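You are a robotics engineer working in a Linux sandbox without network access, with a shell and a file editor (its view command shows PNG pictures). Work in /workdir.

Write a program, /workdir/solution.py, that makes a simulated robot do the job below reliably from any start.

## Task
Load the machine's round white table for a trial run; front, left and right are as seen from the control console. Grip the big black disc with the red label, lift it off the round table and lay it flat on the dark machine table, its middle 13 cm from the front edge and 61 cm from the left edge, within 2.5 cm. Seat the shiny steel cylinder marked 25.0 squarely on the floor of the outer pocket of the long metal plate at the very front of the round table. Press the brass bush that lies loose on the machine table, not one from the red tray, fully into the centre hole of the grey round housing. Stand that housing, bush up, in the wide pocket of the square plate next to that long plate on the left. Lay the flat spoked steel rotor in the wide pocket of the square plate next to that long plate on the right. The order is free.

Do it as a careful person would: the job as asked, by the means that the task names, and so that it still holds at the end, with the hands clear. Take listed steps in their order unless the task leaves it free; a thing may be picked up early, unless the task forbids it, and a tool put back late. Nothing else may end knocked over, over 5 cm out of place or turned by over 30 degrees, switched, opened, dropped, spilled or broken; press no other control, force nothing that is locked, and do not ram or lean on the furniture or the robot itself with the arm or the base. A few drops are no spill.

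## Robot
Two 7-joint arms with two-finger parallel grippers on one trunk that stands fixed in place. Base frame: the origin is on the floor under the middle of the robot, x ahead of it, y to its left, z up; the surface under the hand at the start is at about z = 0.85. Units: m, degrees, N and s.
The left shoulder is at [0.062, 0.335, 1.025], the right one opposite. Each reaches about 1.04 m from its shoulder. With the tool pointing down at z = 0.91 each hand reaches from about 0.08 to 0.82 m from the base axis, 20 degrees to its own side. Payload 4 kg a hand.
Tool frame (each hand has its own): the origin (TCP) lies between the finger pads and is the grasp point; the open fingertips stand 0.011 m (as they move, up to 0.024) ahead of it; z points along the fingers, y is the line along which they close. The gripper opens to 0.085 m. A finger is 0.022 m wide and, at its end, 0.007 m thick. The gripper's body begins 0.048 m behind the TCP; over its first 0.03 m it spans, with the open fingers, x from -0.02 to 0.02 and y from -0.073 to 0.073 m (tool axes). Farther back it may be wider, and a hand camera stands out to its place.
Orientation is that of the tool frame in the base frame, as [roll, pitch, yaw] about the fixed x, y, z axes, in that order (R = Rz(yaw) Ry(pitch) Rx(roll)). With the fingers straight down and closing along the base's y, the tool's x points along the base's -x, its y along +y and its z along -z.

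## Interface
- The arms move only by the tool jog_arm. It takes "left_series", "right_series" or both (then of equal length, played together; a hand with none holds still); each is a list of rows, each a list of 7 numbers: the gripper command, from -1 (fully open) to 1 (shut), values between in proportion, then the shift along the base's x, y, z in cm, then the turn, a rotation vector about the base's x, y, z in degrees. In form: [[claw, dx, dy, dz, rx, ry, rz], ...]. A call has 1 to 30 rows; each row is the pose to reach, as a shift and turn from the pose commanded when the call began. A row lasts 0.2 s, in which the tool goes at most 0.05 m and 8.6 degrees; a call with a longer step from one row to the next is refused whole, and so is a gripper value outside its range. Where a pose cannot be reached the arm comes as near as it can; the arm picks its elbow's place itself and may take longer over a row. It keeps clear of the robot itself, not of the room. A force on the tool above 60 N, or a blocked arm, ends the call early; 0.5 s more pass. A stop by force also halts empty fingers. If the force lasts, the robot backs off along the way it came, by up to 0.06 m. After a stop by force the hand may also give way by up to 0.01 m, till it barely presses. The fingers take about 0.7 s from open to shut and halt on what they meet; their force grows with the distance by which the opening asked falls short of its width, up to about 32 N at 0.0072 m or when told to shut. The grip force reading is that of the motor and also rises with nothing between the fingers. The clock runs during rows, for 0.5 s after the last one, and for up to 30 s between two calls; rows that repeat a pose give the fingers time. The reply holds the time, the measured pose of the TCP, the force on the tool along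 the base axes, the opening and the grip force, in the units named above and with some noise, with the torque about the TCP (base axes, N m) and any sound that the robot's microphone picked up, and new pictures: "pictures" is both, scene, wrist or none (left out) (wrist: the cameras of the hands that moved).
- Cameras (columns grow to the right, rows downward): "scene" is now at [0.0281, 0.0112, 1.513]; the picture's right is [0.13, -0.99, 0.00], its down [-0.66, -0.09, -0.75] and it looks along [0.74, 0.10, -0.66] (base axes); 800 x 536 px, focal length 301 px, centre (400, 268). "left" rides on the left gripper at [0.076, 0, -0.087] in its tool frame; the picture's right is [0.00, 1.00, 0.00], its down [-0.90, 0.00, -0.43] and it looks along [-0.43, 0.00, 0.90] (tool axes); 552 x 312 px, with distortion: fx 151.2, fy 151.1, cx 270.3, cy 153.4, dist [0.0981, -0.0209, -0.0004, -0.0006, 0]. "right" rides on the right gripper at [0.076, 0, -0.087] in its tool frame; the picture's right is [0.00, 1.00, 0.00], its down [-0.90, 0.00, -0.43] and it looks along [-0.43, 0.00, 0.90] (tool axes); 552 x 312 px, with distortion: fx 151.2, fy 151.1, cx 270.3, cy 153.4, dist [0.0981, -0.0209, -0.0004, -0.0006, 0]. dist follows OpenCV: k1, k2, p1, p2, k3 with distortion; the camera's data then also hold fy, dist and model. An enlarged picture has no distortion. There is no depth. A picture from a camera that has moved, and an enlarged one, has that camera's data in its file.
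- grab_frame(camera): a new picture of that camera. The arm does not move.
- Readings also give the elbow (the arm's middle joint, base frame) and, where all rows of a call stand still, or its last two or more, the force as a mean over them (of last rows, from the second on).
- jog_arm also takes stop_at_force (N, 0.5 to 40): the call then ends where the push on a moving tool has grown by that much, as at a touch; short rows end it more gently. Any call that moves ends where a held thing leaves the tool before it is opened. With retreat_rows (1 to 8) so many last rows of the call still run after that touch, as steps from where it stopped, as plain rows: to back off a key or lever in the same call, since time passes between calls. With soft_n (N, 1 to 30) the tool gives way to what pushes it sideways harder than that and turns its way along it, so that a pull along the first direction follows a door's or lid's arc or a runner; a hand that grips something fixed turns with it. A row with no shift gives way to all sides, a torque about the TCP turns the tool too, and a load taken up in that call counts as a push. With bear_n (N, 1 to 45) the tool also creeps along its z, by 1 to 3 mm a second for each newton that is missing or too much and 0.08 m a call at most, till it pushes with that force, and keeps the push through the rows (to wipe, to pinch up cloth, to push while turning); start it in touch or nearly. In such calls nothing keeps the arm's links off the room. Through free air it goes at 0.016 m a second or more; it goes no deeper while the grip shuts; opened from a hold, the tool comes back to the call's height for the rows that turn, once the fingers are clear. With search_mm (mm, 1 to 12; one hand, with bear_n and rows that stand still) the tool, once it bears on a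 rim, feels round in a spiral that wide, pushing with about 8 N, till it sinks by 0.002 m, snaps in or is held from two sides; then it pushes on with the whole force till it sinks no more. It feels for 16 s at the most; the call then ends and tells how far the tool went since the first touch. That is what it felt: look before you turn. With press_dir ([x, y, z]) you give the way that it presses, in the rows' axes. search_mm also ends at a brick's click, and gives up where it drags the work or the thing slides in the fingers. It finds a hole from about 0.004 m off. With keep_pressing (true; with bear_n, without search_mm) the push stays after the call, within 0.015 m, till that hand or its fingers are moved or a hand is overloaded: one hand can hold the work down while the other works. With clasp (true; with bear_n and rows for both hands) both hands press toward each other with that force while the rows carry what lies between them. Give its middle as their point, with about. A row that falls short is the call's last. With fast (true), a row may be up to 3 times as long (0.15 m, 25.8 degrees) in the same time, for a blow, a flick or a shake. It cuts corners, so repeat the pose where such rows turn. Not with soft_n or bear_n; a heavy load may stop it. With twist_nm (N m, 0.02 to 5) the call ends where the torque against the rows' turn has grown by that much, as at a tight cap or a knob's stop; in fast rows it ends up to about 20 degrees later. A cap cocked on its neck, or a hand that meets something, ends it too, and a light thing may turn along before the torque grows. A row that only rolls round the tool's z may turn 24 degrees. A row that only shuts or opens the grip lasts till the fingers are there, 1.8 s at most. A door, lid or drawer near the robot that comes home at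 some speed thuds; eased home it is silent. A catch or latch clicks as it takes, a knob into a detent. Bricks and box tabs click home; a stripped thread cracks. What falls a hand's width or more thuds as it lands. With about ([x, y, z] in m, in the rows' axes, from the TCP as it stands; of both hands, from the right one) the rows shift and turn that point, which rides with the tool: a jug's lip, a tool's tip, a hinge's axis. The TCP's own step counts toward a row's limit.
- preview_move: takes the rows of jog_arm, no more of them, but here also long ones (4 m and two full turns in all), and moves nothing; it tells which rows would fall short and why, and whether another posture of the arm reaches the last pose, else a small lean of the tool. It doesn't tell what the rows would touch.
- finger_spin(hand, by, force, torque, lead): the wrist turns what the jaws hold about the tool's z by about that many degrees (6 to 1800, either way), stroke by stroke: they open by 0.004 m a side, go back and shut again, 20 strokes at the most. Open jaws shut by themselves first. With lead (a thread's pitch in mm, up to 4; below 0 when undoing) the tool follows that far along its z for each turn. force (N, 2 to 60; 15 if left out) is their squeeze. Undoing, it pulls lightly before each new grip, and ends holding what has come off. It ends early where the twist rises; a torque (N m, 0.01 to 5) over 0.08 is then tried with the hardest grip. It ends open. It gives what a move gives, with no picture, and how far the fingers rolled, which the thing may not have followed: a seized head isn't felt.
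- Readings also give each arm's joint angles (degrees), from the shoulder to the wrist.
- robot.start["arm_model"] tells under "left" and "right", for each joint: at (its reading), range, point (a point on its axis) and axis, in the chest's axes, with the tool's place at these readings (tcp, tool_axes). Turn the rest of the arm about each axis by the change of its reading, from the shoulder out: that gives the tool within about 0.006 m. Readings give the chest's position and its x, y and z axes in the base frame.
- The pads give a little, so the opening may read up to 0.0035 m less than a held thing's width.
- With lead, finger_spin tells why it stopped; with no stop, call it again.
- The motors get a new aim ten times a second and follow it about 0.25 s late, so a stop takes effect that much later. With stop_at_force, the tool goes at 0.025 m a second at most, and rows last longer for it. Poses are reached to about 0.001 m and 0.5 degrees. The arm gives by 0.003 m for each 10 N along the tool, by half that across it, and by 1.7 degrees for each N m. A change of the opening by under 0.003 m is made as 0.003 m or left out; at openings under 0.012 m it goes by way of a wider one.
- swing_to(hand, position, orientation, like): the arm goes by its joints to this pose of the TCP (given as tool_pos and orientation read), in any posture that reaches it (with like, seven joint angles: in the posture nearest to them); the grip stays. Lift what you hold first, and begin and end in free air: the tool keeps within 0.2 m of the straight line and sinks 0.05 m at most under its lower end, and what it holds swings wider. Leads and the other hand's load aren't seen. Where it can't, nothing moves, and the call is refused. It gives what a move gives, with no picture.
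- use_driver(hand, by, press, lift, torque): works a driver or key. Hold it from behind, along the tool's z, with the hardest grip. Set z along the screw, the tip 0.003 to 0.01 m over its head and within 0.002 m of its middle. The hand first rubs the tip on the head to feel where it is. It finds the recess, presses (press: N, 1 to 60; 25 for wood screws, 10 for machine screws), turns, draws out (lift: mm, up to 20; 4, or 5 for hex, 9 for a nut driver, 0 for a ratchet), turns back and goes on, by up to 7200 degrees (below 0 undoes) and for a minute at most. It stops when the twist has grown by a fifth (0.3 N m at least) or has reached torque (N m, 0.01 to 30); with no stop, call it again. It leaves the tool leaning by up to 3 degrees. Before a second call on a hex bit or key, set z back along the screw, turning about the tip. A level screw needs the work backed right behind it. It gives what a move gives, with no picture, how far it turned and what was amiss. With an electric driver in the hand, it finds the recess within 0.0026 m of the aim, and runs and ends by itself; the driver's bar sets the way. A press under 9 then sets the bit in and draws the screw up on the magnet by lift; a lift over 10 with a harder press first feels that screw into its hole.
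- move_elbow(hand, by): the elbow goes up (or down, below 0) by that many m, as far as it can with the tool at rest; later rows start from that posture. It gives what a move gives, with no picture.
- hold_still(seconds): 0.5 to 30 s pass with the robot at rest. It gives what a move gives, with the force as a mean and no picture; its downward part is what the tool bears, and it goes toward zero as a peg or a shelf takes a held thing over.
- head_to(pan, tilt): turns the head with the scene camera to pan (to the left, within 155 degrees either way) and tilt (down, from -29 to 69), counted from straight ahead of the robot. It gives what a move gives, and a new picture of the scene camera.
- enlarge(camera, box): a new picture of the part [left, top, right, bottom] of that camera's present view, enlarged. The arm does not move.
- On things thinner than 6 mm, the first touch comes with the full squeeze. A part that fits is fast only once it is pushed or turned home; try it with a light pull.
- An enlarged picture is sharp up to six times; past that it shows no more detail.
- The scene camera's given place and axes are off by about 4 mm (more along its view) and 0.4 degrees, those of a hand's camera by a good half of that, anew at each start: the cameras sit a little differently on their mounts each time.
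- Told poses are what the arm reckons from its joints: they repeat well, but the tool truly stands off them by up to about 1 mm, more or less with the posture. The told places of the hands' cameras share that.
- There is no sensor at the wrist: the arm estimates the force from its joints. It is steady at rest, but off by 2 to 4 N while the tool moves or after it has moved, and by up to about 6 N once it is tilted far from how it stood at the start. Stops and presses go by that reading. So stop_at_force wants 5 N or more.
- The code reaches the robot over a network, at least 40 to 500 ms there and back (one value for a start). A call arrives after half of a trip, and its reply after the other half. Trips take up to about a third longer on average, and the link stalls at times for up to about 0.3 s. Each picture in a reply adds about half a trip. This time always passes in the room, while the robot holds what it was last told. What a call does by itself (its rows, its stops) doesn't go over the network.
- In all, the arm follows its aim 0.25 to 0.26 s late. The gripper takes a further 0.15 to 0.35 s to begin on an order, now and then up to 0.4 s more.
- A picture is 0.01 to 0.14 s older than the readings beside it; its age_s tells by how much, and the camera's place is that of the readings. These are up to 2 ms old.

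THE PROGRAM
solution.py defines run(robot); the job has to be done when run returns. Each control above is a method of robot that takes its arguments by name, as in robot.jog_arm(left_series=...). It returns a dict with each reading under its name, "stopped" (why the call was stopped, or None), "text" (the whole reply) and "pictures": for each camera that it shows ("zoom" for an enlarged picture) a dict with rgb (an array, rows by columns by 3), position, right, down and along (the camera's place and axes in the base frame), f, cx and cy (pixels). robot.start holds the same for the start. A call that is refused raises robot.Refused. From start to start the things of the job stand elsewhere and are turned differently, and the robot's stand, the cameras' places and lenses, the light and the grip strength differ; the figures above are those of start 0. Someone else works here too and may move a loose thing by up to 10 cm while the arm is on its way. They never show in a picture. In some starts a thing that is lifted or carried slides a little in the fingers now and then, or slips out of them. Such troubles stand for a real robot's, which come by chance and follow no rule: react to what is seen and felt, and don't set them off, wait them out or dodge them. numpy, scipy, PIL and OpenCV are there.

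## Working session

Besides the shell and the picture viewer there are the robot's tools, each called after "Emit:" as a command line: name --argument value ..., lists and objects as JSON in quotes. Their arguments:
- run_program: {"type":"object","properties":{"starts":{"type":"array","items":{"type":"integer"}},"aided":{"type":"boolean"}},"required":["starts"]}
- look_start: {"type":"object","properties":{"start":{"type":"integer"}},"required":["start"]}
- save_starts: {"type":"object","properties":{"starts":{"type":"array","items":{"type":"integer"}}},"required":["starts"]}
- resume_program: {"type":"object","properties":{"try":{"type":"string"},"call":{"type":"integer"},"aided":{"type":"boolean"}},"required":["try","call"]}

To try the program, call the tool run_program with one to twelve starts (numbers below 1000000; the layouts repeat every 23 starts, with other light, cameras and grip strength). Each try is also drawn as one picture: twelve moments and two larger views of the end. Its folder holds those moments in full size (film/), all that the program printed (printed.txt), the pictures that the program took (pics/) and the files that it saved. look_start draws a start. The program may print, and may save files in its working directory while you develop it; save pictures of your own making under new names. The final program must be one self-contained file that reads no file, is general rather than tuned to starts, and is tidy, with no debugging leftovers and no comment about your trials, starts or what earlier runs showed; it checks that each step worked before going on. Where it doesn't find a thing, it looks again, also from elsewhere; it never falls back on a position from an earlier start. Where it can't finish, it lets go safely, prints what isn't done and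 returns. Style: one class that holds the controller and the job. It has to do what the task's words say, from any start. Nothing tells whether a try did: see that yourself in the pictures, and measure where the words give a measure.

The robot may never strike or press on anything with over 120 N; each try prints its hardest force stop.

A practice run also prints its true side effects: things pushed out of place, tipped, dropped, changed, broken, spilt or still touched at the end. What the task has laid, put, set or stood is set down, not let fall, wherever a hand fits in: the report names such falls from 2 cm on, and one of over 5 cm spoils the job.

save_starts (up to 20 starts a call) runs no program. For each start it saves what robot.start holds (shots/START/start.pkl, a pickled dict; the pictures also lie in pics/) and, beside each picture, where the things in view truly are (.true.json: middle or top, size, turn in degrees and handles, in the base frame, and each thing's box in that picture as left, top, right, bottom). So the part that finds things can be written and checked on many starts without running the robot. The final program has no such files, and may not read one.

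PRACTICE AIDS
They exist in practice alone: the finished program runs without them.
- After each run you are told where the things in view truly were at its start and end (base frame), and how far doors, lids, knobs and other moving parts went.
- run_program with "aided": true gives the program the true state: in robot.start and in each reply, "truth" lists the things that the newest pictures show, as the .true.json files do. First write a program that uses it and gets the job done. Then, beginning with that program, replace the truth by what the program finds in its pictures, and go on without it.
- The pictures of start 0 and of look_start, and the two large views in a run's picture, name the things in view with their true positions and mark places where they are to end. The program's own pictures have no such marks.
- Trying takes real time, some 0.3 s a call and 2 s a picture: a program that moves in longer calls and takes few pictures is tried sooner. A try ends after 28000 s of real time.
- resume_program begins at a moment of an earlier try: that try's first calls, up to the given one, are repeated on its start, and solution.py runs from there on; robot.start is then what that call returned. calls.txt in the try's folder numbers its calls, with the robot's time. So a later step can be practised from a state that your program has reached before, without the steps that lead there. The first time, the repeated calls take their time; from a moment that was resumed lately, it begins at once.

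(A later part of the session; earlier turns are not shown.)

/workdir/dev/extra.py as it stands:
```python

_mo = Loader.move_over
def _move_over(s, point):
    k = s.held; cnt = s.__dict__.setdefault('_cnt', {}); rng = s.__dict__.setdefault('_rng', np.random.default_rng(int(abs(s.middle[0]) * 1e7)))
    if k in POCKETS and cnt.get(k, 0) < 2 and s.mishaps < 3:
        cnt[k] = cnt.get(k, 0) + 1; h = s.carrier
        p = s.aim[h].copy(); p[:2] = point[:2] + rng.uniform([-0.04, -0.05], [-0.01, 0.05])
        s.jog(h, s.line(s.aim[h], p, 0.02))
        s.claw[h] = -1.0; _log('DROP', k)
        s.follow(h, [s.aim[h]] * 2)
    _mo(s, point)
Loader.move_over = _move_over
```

Emit:
run_program --starts '[100,103,108,110]' --aided true

```text
start 100: the program ran to its end; ended at 1797 s after 727 calls; force stops 0; side effects: none; picture: runs/026_start100/film.png
truly, at the start (base frame, m): disc middle [0.68, -0.135, 0.967], turned -90.0 degrees; machine table front top [0.298, -0.14, 0.85], turned -90.0 degrees; setting master middle [0.229, -0.205, 0.862], turned 172.0 degrees; first housing nest top [0.632, -0.1, 0.93], turned 180.0 degrees; tall housing middle [0.385, -0.075, 0.865], turned -129.0 degrees; sixth wide nest top [0.66, 0.038, 0.929], turned 150.0 degrees; rotor middle [0.322, -0.155, 0.856], turned 93.0 degrees; first wide nest top [0.66, -0.239, 0.929], turned -150.0 degrees; index button middle [0.506, -0.3, 0.911], slid to -0.0 (shut 0.0, open 0.005); ram button middle [0.506, -0.355, 0.911], slid to -0.0 (shut 0.0, open 0.005); brass bush middle [0.35, -0.24, 0.856], turned -90.0 degrees; gauge button middle [0.506, -0.41, 0.911], slid to -0.0 (shut 0.0, open 0.005); cycle button middle [0.506, -0.465, 0.911], slid to -0.0 (shut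 0.0, open 0.005); reset button middle [0.506, -0.52, 0.911], slid to -0.0 (shut 0.0, open 0.005); emergency stop middle [0.506, -0.585, 0.932], slid to 0.0 (shut 0.0, open 0.008)
truly, at the end (base frame, m): disc middle [0.3, 0.16, 0.878], turned -90.0 degrees; machine table front top [0.298, -0.14, 0.85], turned -90.0 degrees; setting master middle [0.632, -0.1, 0.942], turned -24.0 degrees; first housing nest top [0.632, -0.1, 0.93], turned -180.0 degrees; tall housing middle [0.659, 0.037, 0.944], turned 23.0 degrees; sixth wide nest top [0.66, 0.038, 0.929], turned 150.0 degrees; rotor middle [0.666, -0.243, 0.935], turned 164.0 degrees; first wide nest top [0.66, -0.239, 0.929], turned -150.0 degrees; emergency stop middle [0.506, -0.585, 0.932], slid to 0.0 (shut 0.0, open 0.008); lamp switch middle [0.506, -0.66, 0.916], turned to 90.0 degrees (shut 0.0, open 90.0); reset button middle [0.506, -0.52, 0.911], slid to -0.0 (shut 0.0, open 0.005); housing middle [0.485, 0.584, 0.867], turned -6.0 degrees; cycle button middle [0.506, -0.465, 0.911], slid to -0.0 (shut 0.0, open 0.005); housing middle [0.485, 0.645, 0.867], turned -43.0 degrees; brass bush middle [0.468, 0.499, 0.86], turned -90.0 degrees; housing middle [0.485, 0.706, 0.867], turned -80.0 degrees
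truly, parts that move: index button slides from 0 (shut) to 5 (open) mm: -0 at the start, -0 to -0 on the way, -0 at the end; ram button slides from 0 (shut) to 5 (open) mm: -0 at the start, -0 to -0 on the way, -0 at the end; gauge button slides from 0 (shut) to 5 (open) mm: -0 at the start, -0 to -0 on the way, -0 at the end; cycle button slides from 0 (shut) to 5 (open) mm: -0 at the start, -0 to -0 on the way, -0 at the end; reset button slides from 0 (shut) to 5 (open) mm: -0 at the start, -0 to -0 on the way, -0 at the end; emergency stop slides from 0 (shut) to 8 (open) mm: 0 at the start, 0 to 0 on the way, 0 at the end; lamp switch turns from 0 (shut) to 90 (open) degrees: 90 at the start, 90 to 90 on the way, 90 at the end; near box flap turns from 0 (shut) to 175 (open) degrees: 158.1 at the start, 158.1 to 158.1 on the way, 158.1 at the end
While trying to put the bushed housing into its pocket: the bushed housing slipped out of the fingers.
While trying to put the bushed housing into its pocket: the fingers missed the bushed housing.
While trying to put the bushed housing into its pocket: the bushed housing slipped out of the fingers.
While trying to put the rotor into its pocket: the rotor slipped out of the fingers.
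While trying to put the rotor into its pocket: the rotor slipped out of the fingers.
While trying to put the rotor into its pocket: the fingers missed the rotor.
While trying to put the rotor into its pocket: the fingers missed the rotor.
While trying to put the rotor into its pocket: the fingers missed the rotor.
While trying to put the rotor into its pocket: the fingers missed the rotor.
While trying to put the rotor into its pocket: the fingers missed the rotor.
While trying to put the rotor into its pocket: the fingers missed the rotor.
While trying to put the rotor into its pocket: the fingers missed the rotor.
While trying to put the rotor into its pocket: the fingers missed the rotor.
Not done: put the rotor into its pocket.
While trying to put the cylinder into its pocket: the cylinder slipped out of the fingers.
While trying to put the cylinder into its pocket: the fingers missed the cylinder.
While trying to put the cylinder into its pocket: the cylinder slipped out of the fingers.

start 103: the program ran to its end; ended at 1328 s after 604 calls; force stops 0; side effects: none; picture: runs/026_start103/film.png
truly, at the start (base frame, m): disc middle [0.73, -0.035, 0.967], turned -90.0 degrees; machine table front top [0.348, -0.04, 0.85], turned -90.0 degrees; setting master middle [0.412, -0.031, 0.862], turned -15.0 degrees; first housing nest top [0.682, 0.0, 0.93], turned 180.0 degrees; tall housing middle [0.373, 0.044, 0.865], turned 177.0 degrees; sixth wide nest top [0.71, 0.138, 0.929], turned 150.0 degrees; rotor middle [0.258, -0.114, 0.856], turned 4.0 degrees; first wide nest top [0.71, -0.139, 0.929], turned -150.0 degrees; brass bush middle [0.4, -0.14, 0.856], turned -90.0 degrees; index button middle [0.556, -0.2, 0.911],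 slid to -0.0 (shut 0.0, open 0.005); ram button middle [0.556, -0.255, 0.911], slid to -0.0 (shut 0.0, open 0.005); gauge button middle [0.556, -0.31, 0.911], slid to -0.0 (shut 0.0, open 0.005); cycle button middle [0.556, -0.365, 0.911], slid to -0.0 (shut 0.0, open 0.005); reset button middle [0.556, -0.42, 0.911], slid to -0.0 (shut 0.0, open 0.005)
truly, at the end (base frame, m): disc middle [0.35, 0.257, 0.878], turned -90.0 degrees; machine table front top [0.348, -0.04, 0.85], turned -90.0 degrees; setting master middle [0.682, -0.001, 0.942], turned 141.0 degrees; first housing nest top [0.682, 0.0, 0.93], turned -180.0 degrees; tall housing middle [0.71, 0.138, 0.944], turned -23.0 degrees; sixth wide nest top [0.71, 0.138, 0.929], turned 150.0 degrees; rotor middle [0.715, -0.143, 0.935], turned 52.0 degrees; first wide nest top [0.71, -0.139, 0.929], turned -150.0 degrees; lamp switch middle [0.556, -0.56, 0.916], turned to 90.0 degrees (shut 0.0, open 90.0); emergency stop middle [0.556, -0.485, 0.932], slid to 0.0 (shut 0.0, open 0.008); brass bush middle [0.518, 0.599, 0.86], turned -90.0 degrees; brass bush middle [0.518, 0.565, 0.86], turned -90.0 degrees; brass bush middle [0.518, 0.531, 0.86], turned -90.0 degrees; housing middle [0.535, 0.684, 0.867], turned -6.0 degrees; brass bush middle [0.558, 0.599, 0.86], turned -90.0 degrees; brass bush middle [0.558, 0.565, 0.86], turned -90.0 degrees
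truly, parts that move: index button slides from 0 (shut) to 5 (open) mm: -0 at the start, -0 to -0 on the way, -0 at the end; ram button slides from 0 (shut) to 5 (open) mm: -0 at the start, -0 to -0 on the way, -0 at the end; gauge button slides from 0 (shut) to 5 (open) mm: -0 at the start, -0 to -0 on the way, -0 at the end; cycle button slides from 0 (shut) to 5 (open) mm: -0 at the start, -0 to -0 on the way, -0 at the end; reset button slides from 0 (shut) to 5 (open) mm: -0 at the start, -0 to -0 on the way, -0 at the end; lamp switch turns from 0 (shut) to 90 (open) degrees: 90 at the start, 90 to 90 on the way, 90 at the end; emergency stop slides from 0 (shut) to 8 (open) mm: 0 at the start, 0 to 0 on the way, 0 at the end; near box flap turns from 0 (shut) to 175 (open) degrees: 158.1 at the start, 158.1 to 158.1 on the way, 158.1 at the end
While trying to put the cylinder into its pocket: the cylinder slipped out of the fingers.
While trying to put the cylinder into its pocket: the cylinder slipped out of the fingers.
While trying to put the bushed housing into its pocket: the bushed housing slipped out of the fingers.
While trying to put the bushed housing into its pocket: the fingers missed the bushed housing.
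While trying to put the bushed housing into its pocket: the fingers missed the bushed housing.
While trying to put the rotor into its pocket: the rotor slipped out of the fingers.
While trying to put the rotor into its pocket: the fingers missed the rotor.
While trying to put the rotor into its pocket: the fingers missed the rotor.
While trying to put the rotor into its pocket: the fingers missed the rotor.
While trying to put the rotor into its pocket: the fingers missed the rotor.
While trying to put the rotor into its pocket: the fingers missed the rotor.
While trying to put the rotor into its pocket: the fingers missed the rotor.
While trying to put the rotor into its pocket: the fingers missed the rotor.
While trying to put the rotor into its pocket: the fingers missed the rotor.
While trying to put the rotor into its pocket: the fingers missed the rotor.
Not done: put the rotor into its pocket.

start 108: the program ran to its end; ended at 1912 s after 751 calls; force stops 0; side effects: none; picture: runs/026_start108/film.png
truly, at the start (base frame, m): disc middle [0.78, -0.085, 0.967], turned -90.0 degrees; machine table front top [0.398, -0.09, 0.85], turned -90.0 degrees; setting master middle [0.361, 0.001, 0.862], turned -82.0 degrees; first housing nest top [0.732, -0.05, 0.93], turned 180.0 degrees; tall housing middle [0.391, -0.132, 0.865], turned 24.0 degrees; sixth wide nest top [0.76, 0.088, 0.929], turned 150.0 degrees; rotor middle [0.326, -0.252, 0.856], turned -68.0 degrees; first wide nest top [0.76, -0.189, 0.929], turned -150.0 degrees; brass bush middle [0.45, -0.19, 0.856], turned -90.0 degrees; index button middle [0.606, -0.25, 0.911], slid to -0.0 (shut 0.0, open 0.005); ram button middle [0.606, -0.305, 0.911], slid to -0.0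 (shut 0.0, open 0.005); gauge button middle [0.606, -0.36, 0.911], slid to -0.0 (shut 0.0, open 0.005)
truly, at the end (base frame, m): disc middle [0.399, 0.208, 0.878], turned -90.0 degrees; machine table front top [0.398, -0.09, 0.85], turned -90.0 degrees; setting master middle [0.703, 0.008, 0.949], turned -13.0 degrees; first housing nest top [0.732, -0.05, 0.93], turned -180.0 degrees; tall housing middle [0.756, 0.088, 0.944], turned -43.0 degrees; sixth wide nest top [0.76, 0.088, 0.929], turned 150.0 degrees; rotor middle [0.759, -0.189, 0.935], turned -26.0 degrees; first wide nest top [0.76, -0.189, 0.929], turned -150.0 degrees; emergency stop middle [0.606, -0.535, 0.932], slid to 0.0 (shut 0.0, open 0.008); lamp switch middle [0.606, -0.61, 0.916], turned to 90.0 degrees (shut 0.0, open 90.0); brass bush middle [0.568, 0.549, 0.86], turned -90.0 degrees; housing middle [0.585, 0.634, 0.867], turned -6.0 degrees; brass bush middle [0.568, 0.515, 0.86], turned -90.0 degrees; reset button middle [0.606, -0.47, 0.911], slid to -0.0 (shut 0.0, open 0.005); brass bush middle [0.568, 0.481, 0.86], turned -90.0 degrees; housing middle [0.585, 0.695, 0.867], turned -43.0 degrees
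truly, parts that move: index button slides from 0 (shut) to 5 (open) mm: -0 at the start, -0 to -0 on the way, -0 at the end; ram button slides from 0 (shut) to 5 (open) mm: -0 at the start, -0 to -0 on the way, -0 at the end; gauge button slides from 0 (shut) to 5 (open) mm: -0 at the start, -0 to -0 on the way, -0 at the end; emergency stop slides from 0 (shut) to 8 (open) mm: 0 at the start, 0 to 0 on the way, 0 at the end; lamp switch turns from 0 (shut) to 90 (open) degrees: 90 at the start, 90 to 90 on the way, 90 at the end; reset button slides from 0 (shut) to 5 (open) mm: -0 at the start, -0 to -0 on the way, -0 at the end; cycle button slides from 0 (shut) to 5 (open) mm: -0 at the start, -0 to -0 on the way, -0 at the end; near box flap turns from 0 (shut) to 175 (open) degrees: 158.1 at the start, 158.1 to 158.1 on the way, 158.1 at the end
While trying to put the bushed housing into its pocket: the bushed housing slipped out of the fingers.
While trying to put the bushed housing into its pocket: the fingers missed the bushed housing.
While trying to put the bushed housing into its pocket: the bushed housing slipped out of the fingers.
While trying to put the cylinder into its pocket: the cylinder slipped out of the fingers.
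While trying to put the cylinder into its pocket: the cylinder slipped out of the fingers.
While trying to put the cylinder into its pocket: the cylinder is not to be found.
While trying to put the cylinder into its pocket: the cylinder is not to be found.
While trying to put the cylinder into its pocket: the cylinder is not to be found.
While trying to put the cylinder into its pocket: the cylinder is not to be found.
While trying to put the cylinder into its pocket: the cylinder is not to be found.
While trying to put the cylinder into its pocket: the cylinder is not to be found.
While trying to put the cylinder into its pocket: the cylinder is not to be found.
While trying to put the cylinder into its pocket: the cylinder is not to be found.
Not done: put the cylinder into its pocket.
While trying to put the rotor into its pocket: the rotor slipped out of the fingers.
While trying to put the rotor into its pocket: the rotor slipped out of the fingers.
While trying to put the rotor into its pocket: the fingers missed the rotor.

start 110: the program ran to its end; ended at 1362 s after 639 calls; force stops 0; side effects: rotor was let fall 4 cm into its place; picture: runs/026_start110/film.png
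truly, at the start (base frame, m): disc middle [0.73, -0.085, 0.967], turned -90.0 degrees; machine table front top [0.348, -0.09, 0.85], turned -90.0 degrees; setting master middle [0.261, -0.029, 0.862], turned 57.0 degrees; first housing nest top [0.682, -0.05, 0.93], turned 180.0 degrees; tall housing middle [0.458, -0.075, 0.865], turned -59.0 degrees; sixth wide nest top [0.71, 0.088, 0.929], turned 150.0 degrees; rotor middle [0.288, -0.183, 0.856], turned -161.0 degrees; first wide nest top [0.71, -0.189, 0.929], turned -150.0 degrees; brass bush middle [0.4, -0.19, 0.856], turned -90.0 degrees; index button middle [0.556, -0.25, 0.911], slid to -0.0 (shut 0.0, open 0.005); ram button middle [0.556, -0.305, 0.911], slid to -0.0 (shut 0.0, open 0.005); housing middle [0.816, 0.182, 0.943], turned -52.0 degrees; gauge button middle [0.556, -0.36, 0.911], slid to -0.0 (shut 0.0, open 0.005); brass bush middle [0.518, 0.481, 0.86], turned -90.0 degrees; brass bush middle [0.558, 0.481, 0.86], turned -90.0 degrees; cycle button middle [0.556, -0.415, 0.911], slid to -0.0 (shut 0.0, open 0.005)
truly, at the end (base frame, m): disc middle [0.352, 0.21, 0.878], turned -90.0 degrees; machine table front top [0.348, -0.09, 0.85], turned -90.0 degrees; setting master middle [0.682, -0.05, 0.942], turned -90.0 degrees; first housing nest top [0.682, -0.05, 0.93], turned 180.0 degrees; tall housing middle [0.709, 0.089, 0.944], turned 8.0 degrees; sixth wide nest top [0.71, 0.088, 0.929], turned 150.0 degrees; rotor middle [0.71, -0.186, 0.935], turned 3.0 degrees; first wide nest top [0.71, -0.189, 0.929], turned -150.0 degrees; emergency stop middle [0.556, -0.535, 0.932], slid to 0.0 (shut 0.0, open 0.008); lamp switch middle [0.556, -0.61, 0.916], turned to 90.0 degrees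 (shut 0.0, open 90.0); brass bush middle [0.518, 0.549, 0.86], turned -90.0 degrees; housing middle [0.535, 0.634, 0.867], turned -6.0 degrees; reset button middle [0.556, -0.47, 0.911], slid to -0.0 (shut 0.0, open 0.005); brass bush middle [0.518, 0.515, 0.86], turned -90.0 degrees; housing middle [0.535, 0.695, 0.867], turned -43.0 degrees; brass bush middle [0.518, 0.481, 0.86], turned -90.0 degrees
truly, parts that move: index button slides from 0 (shut) to 5 (open) mm: -0 at the start, -0 to -0 on the way, -0 at the end; ram button slides from 0 (shut) to 5 (open) mm: -0 at the start, -0 to -0 on the way, -0 at the end; gauge button slides from 0 (shut) to 5 (open) mm: -0 at the start, -0 to -0 on the way, -0 at the end; cycle button slides from 0 (shut) to 5 (open) mm: -0 at the start, -0 to -0 on the way, -0 at the end; emergency stop slides from 0 (shut) to 8 (open) mm: 0 at the start, 0 to 0 on the way, 0 at the end; lamp switch turns from 0 (shut) to 90 (open) degrees: 90 at the start, 90 to 90 on the way, 90 at the end; reset button slides from 0 (shut) to 5 (open) mm: -0 at the start, -0 to -0 on the way, -0 at the end; near box flap turns from 0 (shut) to 175 (open) degrees: 158.1 at the start, 158.1 to 158.1 on the way, 158.1 at the end
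While trying to put the bushed housing into its pocket: the bushed housing slipped out of the fingers.
While trying to put the bushed housing into its pocket: the bushed housing slipped out of the fingers.
While trying to put the bushed housing into its pocket: the fingers missed the bushed housing.
While trying to put the bushed housing into its pocket: the fingers missed the bushed housing.
While trying to put the bushed housing into its pocket: the bushed housing slipped out of the fingers.
While trying to put the rotor into its pocket: the rotor slipped out of the fingers.
While trying to put the rotor into its pocket: the rotor slipped out of the fingers.
While trying to put the rotor into its pocket: the rotor slipped out of the fingers.
While trying to put the cylinder into its pocket: the cylinder slipped out of the fingers.
While trying to put the cylinder into its pocket: the cylinder slipped out of the fingers.
While trying to put the cylinder into its pocket: the cylinder slipped out of the fingers.
While trying to put the cylinder into its pocket: the cylinder slipped out of the fingers.
While trying to put the cylinder into its pocket: the cylinder slipped out of the fingers.
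```

```bash
cd /workdir && ls dev && wc -l dev/p1_vision.py dev/p2_job.py dev/p3_debug.py dev/extra.py && cat dev/build.sh && cat dev/p1_vision.py
```

```text
base.py
build.sh
c3.py
c4.py
cal.py
cal2.py
cy.py
ds.py
dt.py
e0.npy
e1.py
ed.py
ex2.py
ex3.py
ex4.py
ex5.py
extra.py
f.py
fb.py
flip1.py
flip2.py
held.py
jj.sh
lg.sh
m.png
m2.py
m3.py
meas.py
mont.py
p1_vision.py
p2_job.py
p3_debug.py
post.py
short.py
show.py
slips.py
sm.py
srch.py
stress.py
t1.py
t2.py
t3.py
t4.py
t5.py
t6.py
t7.py
truth.py
  328 dev/p1_vision.py
  932 dev/p2_job.py
   63 dev/p3_debug.py
   12 dev/extra.py
 1335 total
cd /workdir; if [ "$1" = final ]; then cat dev/p1_vision.py dev/p2_job.py > solution.py; else cat dev/p1_vision.py dev/p2_job.py dev/p3_debug.py $1 > solution.py; fi; python3 -m py_compile solution.py
"""Loads the machine's round table: disc off, then cylinder, rotor and bushed housing in.

Every part and pocket is round, so each is modelled as a few level circles and found by
their edges: roughly with the scene camera, then closely with a hand camera whose mounting
error is measured first. Lengths are in metres unless marked MM, angles in degrees.
"""
from functools import partial

import cv2
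import numpy as np
from scipy import ndimage
from scipy.optimize import least_squares
from scipy.spatial.transform import Rotation

MM = 0.001
UP = np.array([0.0, 0.0, 1.0])

# Circles seen from above: radius and height over the foot in mm, contrast (1: lighter
# outside, -1: darker outside, 0: either) and weight.
BUSH_RINGS = [(3.8, 13, 0, 1), (10.05, 13, 0, 1)]
HOUSING_RINGS = [(20.1, 22.5, 1, 0.7), (23.4, 22, 0, 1)]
RINGS = {
    "disc": [(90, 46, 0, 2), (5.6, 56, 1, 0.5), (10.45, 56, -1, 0.5)],
    "knob": [(10.45, 56, 0, 2), (5.6, 56, 0, 0.5), (4.5, 55, 0, 0.5)],
    "cylinder": [(23.4, 23.8, 0, 1)],
    "rotor": [(5.4, 12, 0, 0.4), (10.25, 12, 1, 1), (21.5, 9, 0, 1), (26.3, 9, 0, 1)],
    "bush": BUSH_RINGS,
    "housing": [(6.1, 22.5, 1, 1.5), (11.9, 22.5, 0, 0.5)] + HOUSING_RINGS,
    "bushed housing": [(r, z + 16, s, w) for r, z, s, w in BUSH_RINGS] + HOUSING_RINGS,
    "outer pocket": [(9.2, 0, 1, 2), (24.5, 8.3, 0, 1)],
    "wide pocket": [(34.5, 8.3, 0, 2), (34.3, 0, 0, 1), (18.6, 0, 0, 0.5), (11.6, 0, 0, 0.5)],
    "round table": [(350, 0, -1, 1)],
}

# The parts that can overturn, in mm. Pieces: radius and both ends of each round piece from foot
# to top, counted from the part's middle. Rests: that middle's height for each tilt at which the
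# part can lie. Band: two radii, and a share of edges that only the tilt "plain" stays below there.
SHAPES = {
    "bush": dict(pieces=[(3.7, -9.2, -9.2), (5.7, -9.2, -2.8), (10.2, -2.8, 2.8), (3.7, 2.8, 2.8)],
                 rests={0: 9.7, 48: 10.5, 90: 10.5, 180: 3.2}, band=(5, 7.5, 0.15), plain=0),
    "cylinder": dict(pieces=[(23.6, -11.7, 11.7)],
                     rests={0: 12.5, 90: 24}, band=(0, 11, 0.07), plain=180),
    "rotor": dict(pieces=[(10.2, -4, -4), (26.6, -4, 4), (10.2, 4, 7)],
                  rests={0: 4.5, 90: 27, 180: 7.5}, band=(12.5, 18, 0.025), plain=180),
    "bushed housing": dict(pieces=[(6.1, -10.4, -10.4), (23.6, -10.4, 10.4), (10.2, 10.4, 16.6)],
                           rests={0: 11.2, 90: 24, 180: 18.8}, band=(9, 21, 0.04), plain=180),
}


def heading_vector(heading):
    return np.array([np.cos(np.radians(heading)), np.sin(np.radians(heading)), 0.0])


def bearing(vector):
    return float(np.degrees(np.arctan2(vector[1], vector[0])))


def apart(a, b):
    """Level distance between two points."""
    return float(np.hypot(a[0] - b[0], a[1] - b[1]))


def at_height(point, z):
    return np.array([point[0], point[1], z])


def project(view, points):
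    """Pixel indices (column, row) of points given in the base frame."""
    local = (np.asarray(points) - view["position"]) @ view["axes"]
    depth = np.maximum(local[..., 2], 1e-3)
    x, y = local[..., 0] / depth, local[..., 1] / depth
    if view.get("dist") is not None:
        r2 = np.minimum(x * x + y * y, 4.0)
        stretch = 1 + view["dist"][0] * r2 + view["dist"][1] * r2 * r2
        x, y = x * stretch, y * stretch
    return np.stack([view["cx"] + view["f"] * x, view["cy"] + view["f"] * y], -1) - 0.5


def on_plane(view, pixels, point, normal=UP):
    """Where the rays through pixels of an enlarged picture meet a plane."""
    flat = (pixels + 0.5 - [view["cx"], view["cy"]]) / view["f"]
    rays = np.column_stack([flat, np.ones(len(flat))]) @ view["axes"].T
    return view["position"] + rays * ((point - view["position"]) @ normal / (rays @ normal))[:, None]


def remounted(view, error):
    """The view with its camera shifted by error[:3] and turned by error[3:], in its own axes."""
    return dict(view, position=view["position"] + view["axes"] @ error[:3],
                axes=view["axes"] @ Rotation.from_rotvec(error[3:]).as_matrix())


def colours(view, points):
    """RGB at a two-dimensional array of points; NaN outside the picture."""
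    pixels = project(view, points).astype(np.float32)
    return cv2.remap(view["rgb"].astype(np.float32), pixels, None, cv2.INTER_LINEAR,
                     borderMode=cv2.BORDER_CONSTANT, borderValue=[np.nan] * 3)


def spokes(count, axis=UP):
    """Unit vectors all round an axis."""
    first = np.cross([0.0, 1.0, 0.0], axis)
    first /= np.linalg.norm(first)
    turn = np.linspace(0, 2 * np.pi, count, endpoint=False)[:, None]
    return np.cos(turn) * first + np.sin(turn) * np.cross(axis, first)


def level_grid(centre, steps, pitch):
    along = np.arange(-steps[0], steps[0] + 1)[:, None, None] * [pitch, 0, 0]
    across = np.arange(-steps[1], steps[1] + 1)[None, :, None] * [0, pitch, 0]
    return centre + along + across


def edge_field(image, signed):
    """Edge directions as complex numbers of size below 1; unsigned ones have a doubled angle."""
    image = cv2.GaussianBlur(np.sqrt(image + 8), (0, 0), 1.0)
    slope = np.nan_to_num(np.gradient(image, axis=0) + 1j * np.gradient(image, axis=1))
    power = (abs(slope) ** 2).mean(2)
    floor = 3 * np.median(power[power > 0]) + 1e-4 if power.any() else 1.0
    if signed:
        return slope.mean(2) / np.sqrt(power + floor)
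    return (slope ** 2).mean(2) / (power + floor)


def level_picture(view, centre, steps, pitch):
    """A picture laid out on a level grid."""
    blur = 0.4 * pitch * view["f"] / np.linalg.norm(centre - view["position"])
    view = dict(view, rgb=cv2.GaussianBlur(view["rgb"].astype(np.float32), (0, 0), blur))
    return colours(view, level_grid(centre, steps, pitch))


def correlate(field, kernel):
    pad = len(kernel) // 2
    return sum(cv2.filter2D(np.float32(part(field)), -1, np.float32(part(kernel)))
               for part in (np.real, np.imag))[pad:-pad, pad:-pad]


def ring_scores(view, rings, centre, span, pitch):
    """How well the rings fit (1 at best) with their foot at each point of a level grid."""
    steps = np.ceil(np.broadcast_to(span, 2) / pitch).astype(int)
    total = 0
    for radius, height, sign, weight in rings:
        pad = int(radius * MM / pitch) + 3
        field = edge_field(level_picture(view, centre + height * MM * UP, steps + pad, pitch), sign)
        offset = np.arange(-pad, pad + 1)[:, None] + 1j * np.arange(-pad, pad + 1)
        band = np.maximum(0, 1 - abs(abs(offset) - radius * MM / pitch))
        kernel = band / band.sum() * np.exp(1j * np.angle(offset) * (1 if sign else 2))
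        total = total + weight * (sign or 1) * correlate(field, kernel)
    return level_grid(centre, steps, pitch), total / sum(ring[3] for ring in rings)


def brassiness(rgb, pitch):
    """1 where a level picture shows brass round about, 0 on greys."""
    red, green, blue = np.moveaxis(np.nan_to_num(rgb), -1, 0)
    brass = np.clip(((np.minimum(red, 1.25 * green) - blue) / (red + 20) - 0.25) / 0.15, 0, 1)
    return np.minimum(1, 2.5 * cv2.GaussianBlur(brass, (0, 0), 5 * MM / pitch))


def lettering(rgb, pitch):
    """1 where a level picture shows dark print on a light label, 0 on holes and plain faces."""
    light = np.nan_to_num(rgb).mean(2) + 1
    paper = ndimage.maximum_filter(cv2.GaussianBlur(light, (0, 0), 0.5 * MM / pitch), int(6 * MM / pitch))
    ink = ndimage.minimum_filter(light, int(16 * MM / pitch))
    face = ndimage.uniform_filter(light, int(32 * MM / pitch))
    return np.clip((paper / face - 0.55) / 0.25, 0, 1) * np.clip((0.85 - ink / paper) / 0.15, 0, 1)


def search(view, kind, centre, span, pitch, rises=(0,)):
    """The best place for the foot of a thing within span of centre, and its score."""
    found = []
    for rise in rises:
        grid, score = ring_scores(view, RINGS[kind], centre + rise * UP, span, pitch)
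        top = colours(view, grid + RINGS[kind][0][1] * MM * UP)
        if kind in ("bush", "bushed housing"):
            score *= brassiness(top, pitch)
        elif kind == "cylinder":
            score *= lettering(top, pitch)
        best = np.unravel_index(np.argmax(score), score.shape)
        found.append((grid[best], float(score[best])))
    return max(found, key=lambda item: item[1])


def ring_edges(view, ring, foot, axis, span):
    """Pixels of the strongest edge within span of a ring, all round it."""
    radius, height, sign, _ = ring
    pitch = 0.05 * MM
    offsets = np.arange(-span - MM, span + MM, pitch)
    out = spokes(120, axis)
    centre = foot + height * MM * axis
    profile = colours(view, centre + out[:, None] * (radius * MM + offsets)[:, None])
    slope = np.nan_to_num(ndimage.gaussian_filter1d(profile, 4, axis=1, order=1))
    slope = sign * slope.mean(2) if sign else np.sqrt((slope ** 2).mean(2))
    peaks = (slope > np.roll(slope, 1, 1)) & (slope >= np.roll(slope, -1, 1)) & (abs(offsets) < span)
    strength = slope * peaks
    clear = strength.max(1) > max(0.3, 0.2 * np.percentile(strength.max(1), 75))
    return project(view, centre + out * (radius * MM + offsets[strength.argmax(1)])[:, None])[clear]


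def ring_misfit(view, ring, pixels, foot, axis=UP):
    """How far, in mm, each edge pixel lies outside the ring."""
    centre = foot + ring[1] * MM * axis
    return np.linalg.norm(on_plane(view, pixels, centre, axis) - centre, axis=1) / MM - ring[0]


def fit_foot(view, kind, foot):
    """Refines the level place of a thing whose foot is at a known height."""
    rings = [ring for ring in RINGS[kind] if ring[3] >= 1]
    for span in (1.0 * MM, 0.6 * MM):
        edges = [ring_edges(view, ring, foot, UP, span) for ring in rings]
        if sum(map(len, edges)) < 30:
            break

        def misfit(shift):
            return np.concatenate([ring[3] * ring_misfit(view, ring, pixels, foot + at_height(shift, 0) * MM)
                                   for ring, pixels in zip(rings, edges)])

        foot = foot + at_height(least_squares(misfit, [0, 0], loss="cauchy", f_scale=0.5).x, 0) * MM
    return foot


def measure(view, kind, guess, span):
    """The exact place of a thing near guess, taken to be at the height of guess, and its score."""
    foot, score = search(view, kind, guess, span, 0.5 * MM, np.arange(-6, 16 if kind == "knob" else 4, 3) * MM)
    foot = fit_foot(view, kind, foot)
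    ray = foot + RINGS[kind][0][1] * MM * UP - view["position"]
    return foot + ray * (guess[2] - foot[2]) / ray[2], score


def fit_mount(views, edges, ring, foot):
    """The camera's mounting error that makes all views of one ring agree, and the worst misfit."""
    spread = np.array([3 * MM, 3 * MM, 4 * MM, 0.005, 0.005, 0.005])

    def misfits(x):
        return [ring_misfit(remounted(view, x[:6] * spread), ring, pixels, foot + x[6:9] * MM) - x[9]
                for view, pixels in zip(views, edges)]

    def cost(x):
        return np.concatenate([part * 7 / np.sqrt(len(part)) for part in misfits(x)] + [x[:6], 3 * x[8:9]])

    x = least_squares(cost, np.zeros(10)).x
    return x[:6] * spread, foot + x[6:9] * MM, max(np.median(abs(part)) for part in misfits(x))


def thin_edges(image):
    """Directions, as doubled angles, along the sharp edges of a picture; 0 elsewhere."""
    tones = cv2.GaussianBlur(15 * np.sqrt(np.nan_to_num(image) + 8), (0, 0), 0.6)
    return np.exp(1j * np.angle(edge_field(image, False))) * (cv2.Canny(np.uint8(tones), 30, 60, L2gradient=True) > 0)


def sketch(pieces, axis, eye, pad, pitch):
    """A drawing of a part on the level plane through its middle, as seen from eye, counted from there."""
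    canvas = np.zeros((2 * pad + 1, 2 * pad + 1, 3), np.uint8)
    abreast = eye @ axis / MM
    for index, (radius, low, high) in enumerate(sorted(pieces, key=lambda piece: -abs(np.mean(piece[1:]) - abreast))):
        rays = np.array([(end * axis + radius * spokes(36, axis)) * MM for end in (low, high)]) - eye
        rims = eye - rays * eye[2] / rays[..., 2:]
        rims = np.ascontiguousarray(16 * (pad + rims[..., 1::-1] / pitch), np.int32)
        shade = 255 * (index % 2)
        cv2.fillConvexPoly(canvas, cv2.convexHull(rims.reshape(-1, 2)), (shade, 255, 0), shift=4)
        if not low <= abreast <= high:
            cv2.fillConvexPoly(canvas, rims[int(abreast > high)], (shade, 0, 255), shift=4)
    return np.float32(canvas)


def best_pose(view, kind, centre, span, pitch):
    """How a part most likely lies within span of centre: score, its middle, and tilt and azimuth of its axis."""
    pieces, poses = SHAPES[kind]["pieces"], []
    steps, pad = np.full(2, int(span / pitch)), int(1.6 * max(pieces)[0] * MM / pitch)
    for tilt, height in SHAPES[kind]["rests"].items():
        middle = centre + height * MM * UP
        edges = thin_edges(level_picture(view, middle, steps + pad, pitch))
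        distance, nearest = ndimage.distance_transform_edt(edges == 0, return_indices=True)
        field = edges[tuple(nearest)] * np.exp(-(distance / 2.2) ** 2)
        grid = level_grid(middle, steps, pitch)
        tint = brassiness(colours(view, grid), pitch) if kind == "bush" else 1
        for azimuth in range(1, 360, 4) if tilt % 180 else [0]:
            axis = np.cos(np.radians(tilt)) * UP + np.sin(np.radians(tilt)) * heading_vector(azimuth)
            outline = thin_edges(sketch(pieces, axis, view["position"] - middle, pad, pitch))
            score = tint * correlate(field, outline / np.count_nonzero(outline))
            best = np.unravel_index(np.argmax(score), score.shape)
            poses.append((float(score[best]), grid[best], tilt, azimuth))
    return max(poses, key=lambda pose: pose[0])


def measure_pose(view, kind, guess):
    """The same from close above, where the face of a part that lies flat tells which side is up."""
    middle = best_pose(view, kind, guess, 0.03, MM)[1]
    score, middle, tilt, azimuth = best_pose(view, kind, at_height(middle, guess[2]), 0.01, 0.4 * MM)
    if tilt % 180 == 0:
        (inner, outer, share), plain = SHAPES[kind]["band"], SHAPES[kind]["plain"]
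        radius = np.linalg.norm(level_grid(0, (50, 50), 0.5), axis=2)
        edges = thin_edges(level_picture(view, middle, (50, 50), 0.5 * MM))[(inner <= radius) & (radius < outer)]
        tilt = plain if abs(edges).mean() < share else 180 - plain
    return score, middle, tilt, azimuth


def change(before, after, centre, steps, pitch):
    """Where on a level grid two views from one place differ most, and the share of changed points there."""
    old, new = (np.log(level_picture(view, centre, steps, pitch) + 20) for view in (before, after))
    changed = np.nan_to_num(abs(new - old - np.nanmedian(new - old, (0, 1)))).mean(2) > 0.12
    share = cv2.GaussianBlur(np.float32(changed), (0, 0), 0.018 / pitch)
    best = np.unravel_index(np.argmax(share), share.shape)
    return level_grid(centre, steps, pitch)[best], float(share[best])


def stud_bearing(view, foot):
    """The direction of the line through the two studs on top of the housing."""
    pitch = 0.4 * MM
    _, score = ring_scores(view, [(2.3, 30, 0, 1)], foot, 24 * MM, pitch)
    score = ndimage.maximum_filter(score, 3)
    out = spokes(180)
    round_rim = ndimage.map_coordinates(score, (len(score) // 2 + out[:, :2] * 20.4 * MM / pitch).T, order=1)
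    return bearing(out[np.argmax(round_rim + np.roll(round_rim, 90))])


def edge_scores(view, middle, facing, length, span, pitch):
    """Shifts from middle along facing, and how clearly a straight edge runs across at each."""
    shifts = np.arange(-span, span, pitch)
    along = np.linspace(-length / 2, length / 2, int(length / pitch))
    strip = colours(view, middle + shifts[:, None, None] * heading_vector(facing)
                    + along[None, :, None] * heading_vector(facing + 90))
    return shifts, edge_field(cv2.GaussianBlur(strip, (9, 1), 0), False).real.mean(1)


def first_edge(view, middle, facing):
    """The shift from middle to the first clear edge met when going along facing, or None."""
    shifts, scores = edge_scores(view, middle, facing, 0.14, 0.045, MM)
    edges, count = ndimage.label(scores > max(0.4, 0.6 * scores.max()))
    return shifts[np.argmax(scores * (edges == 1))] if count else None
```

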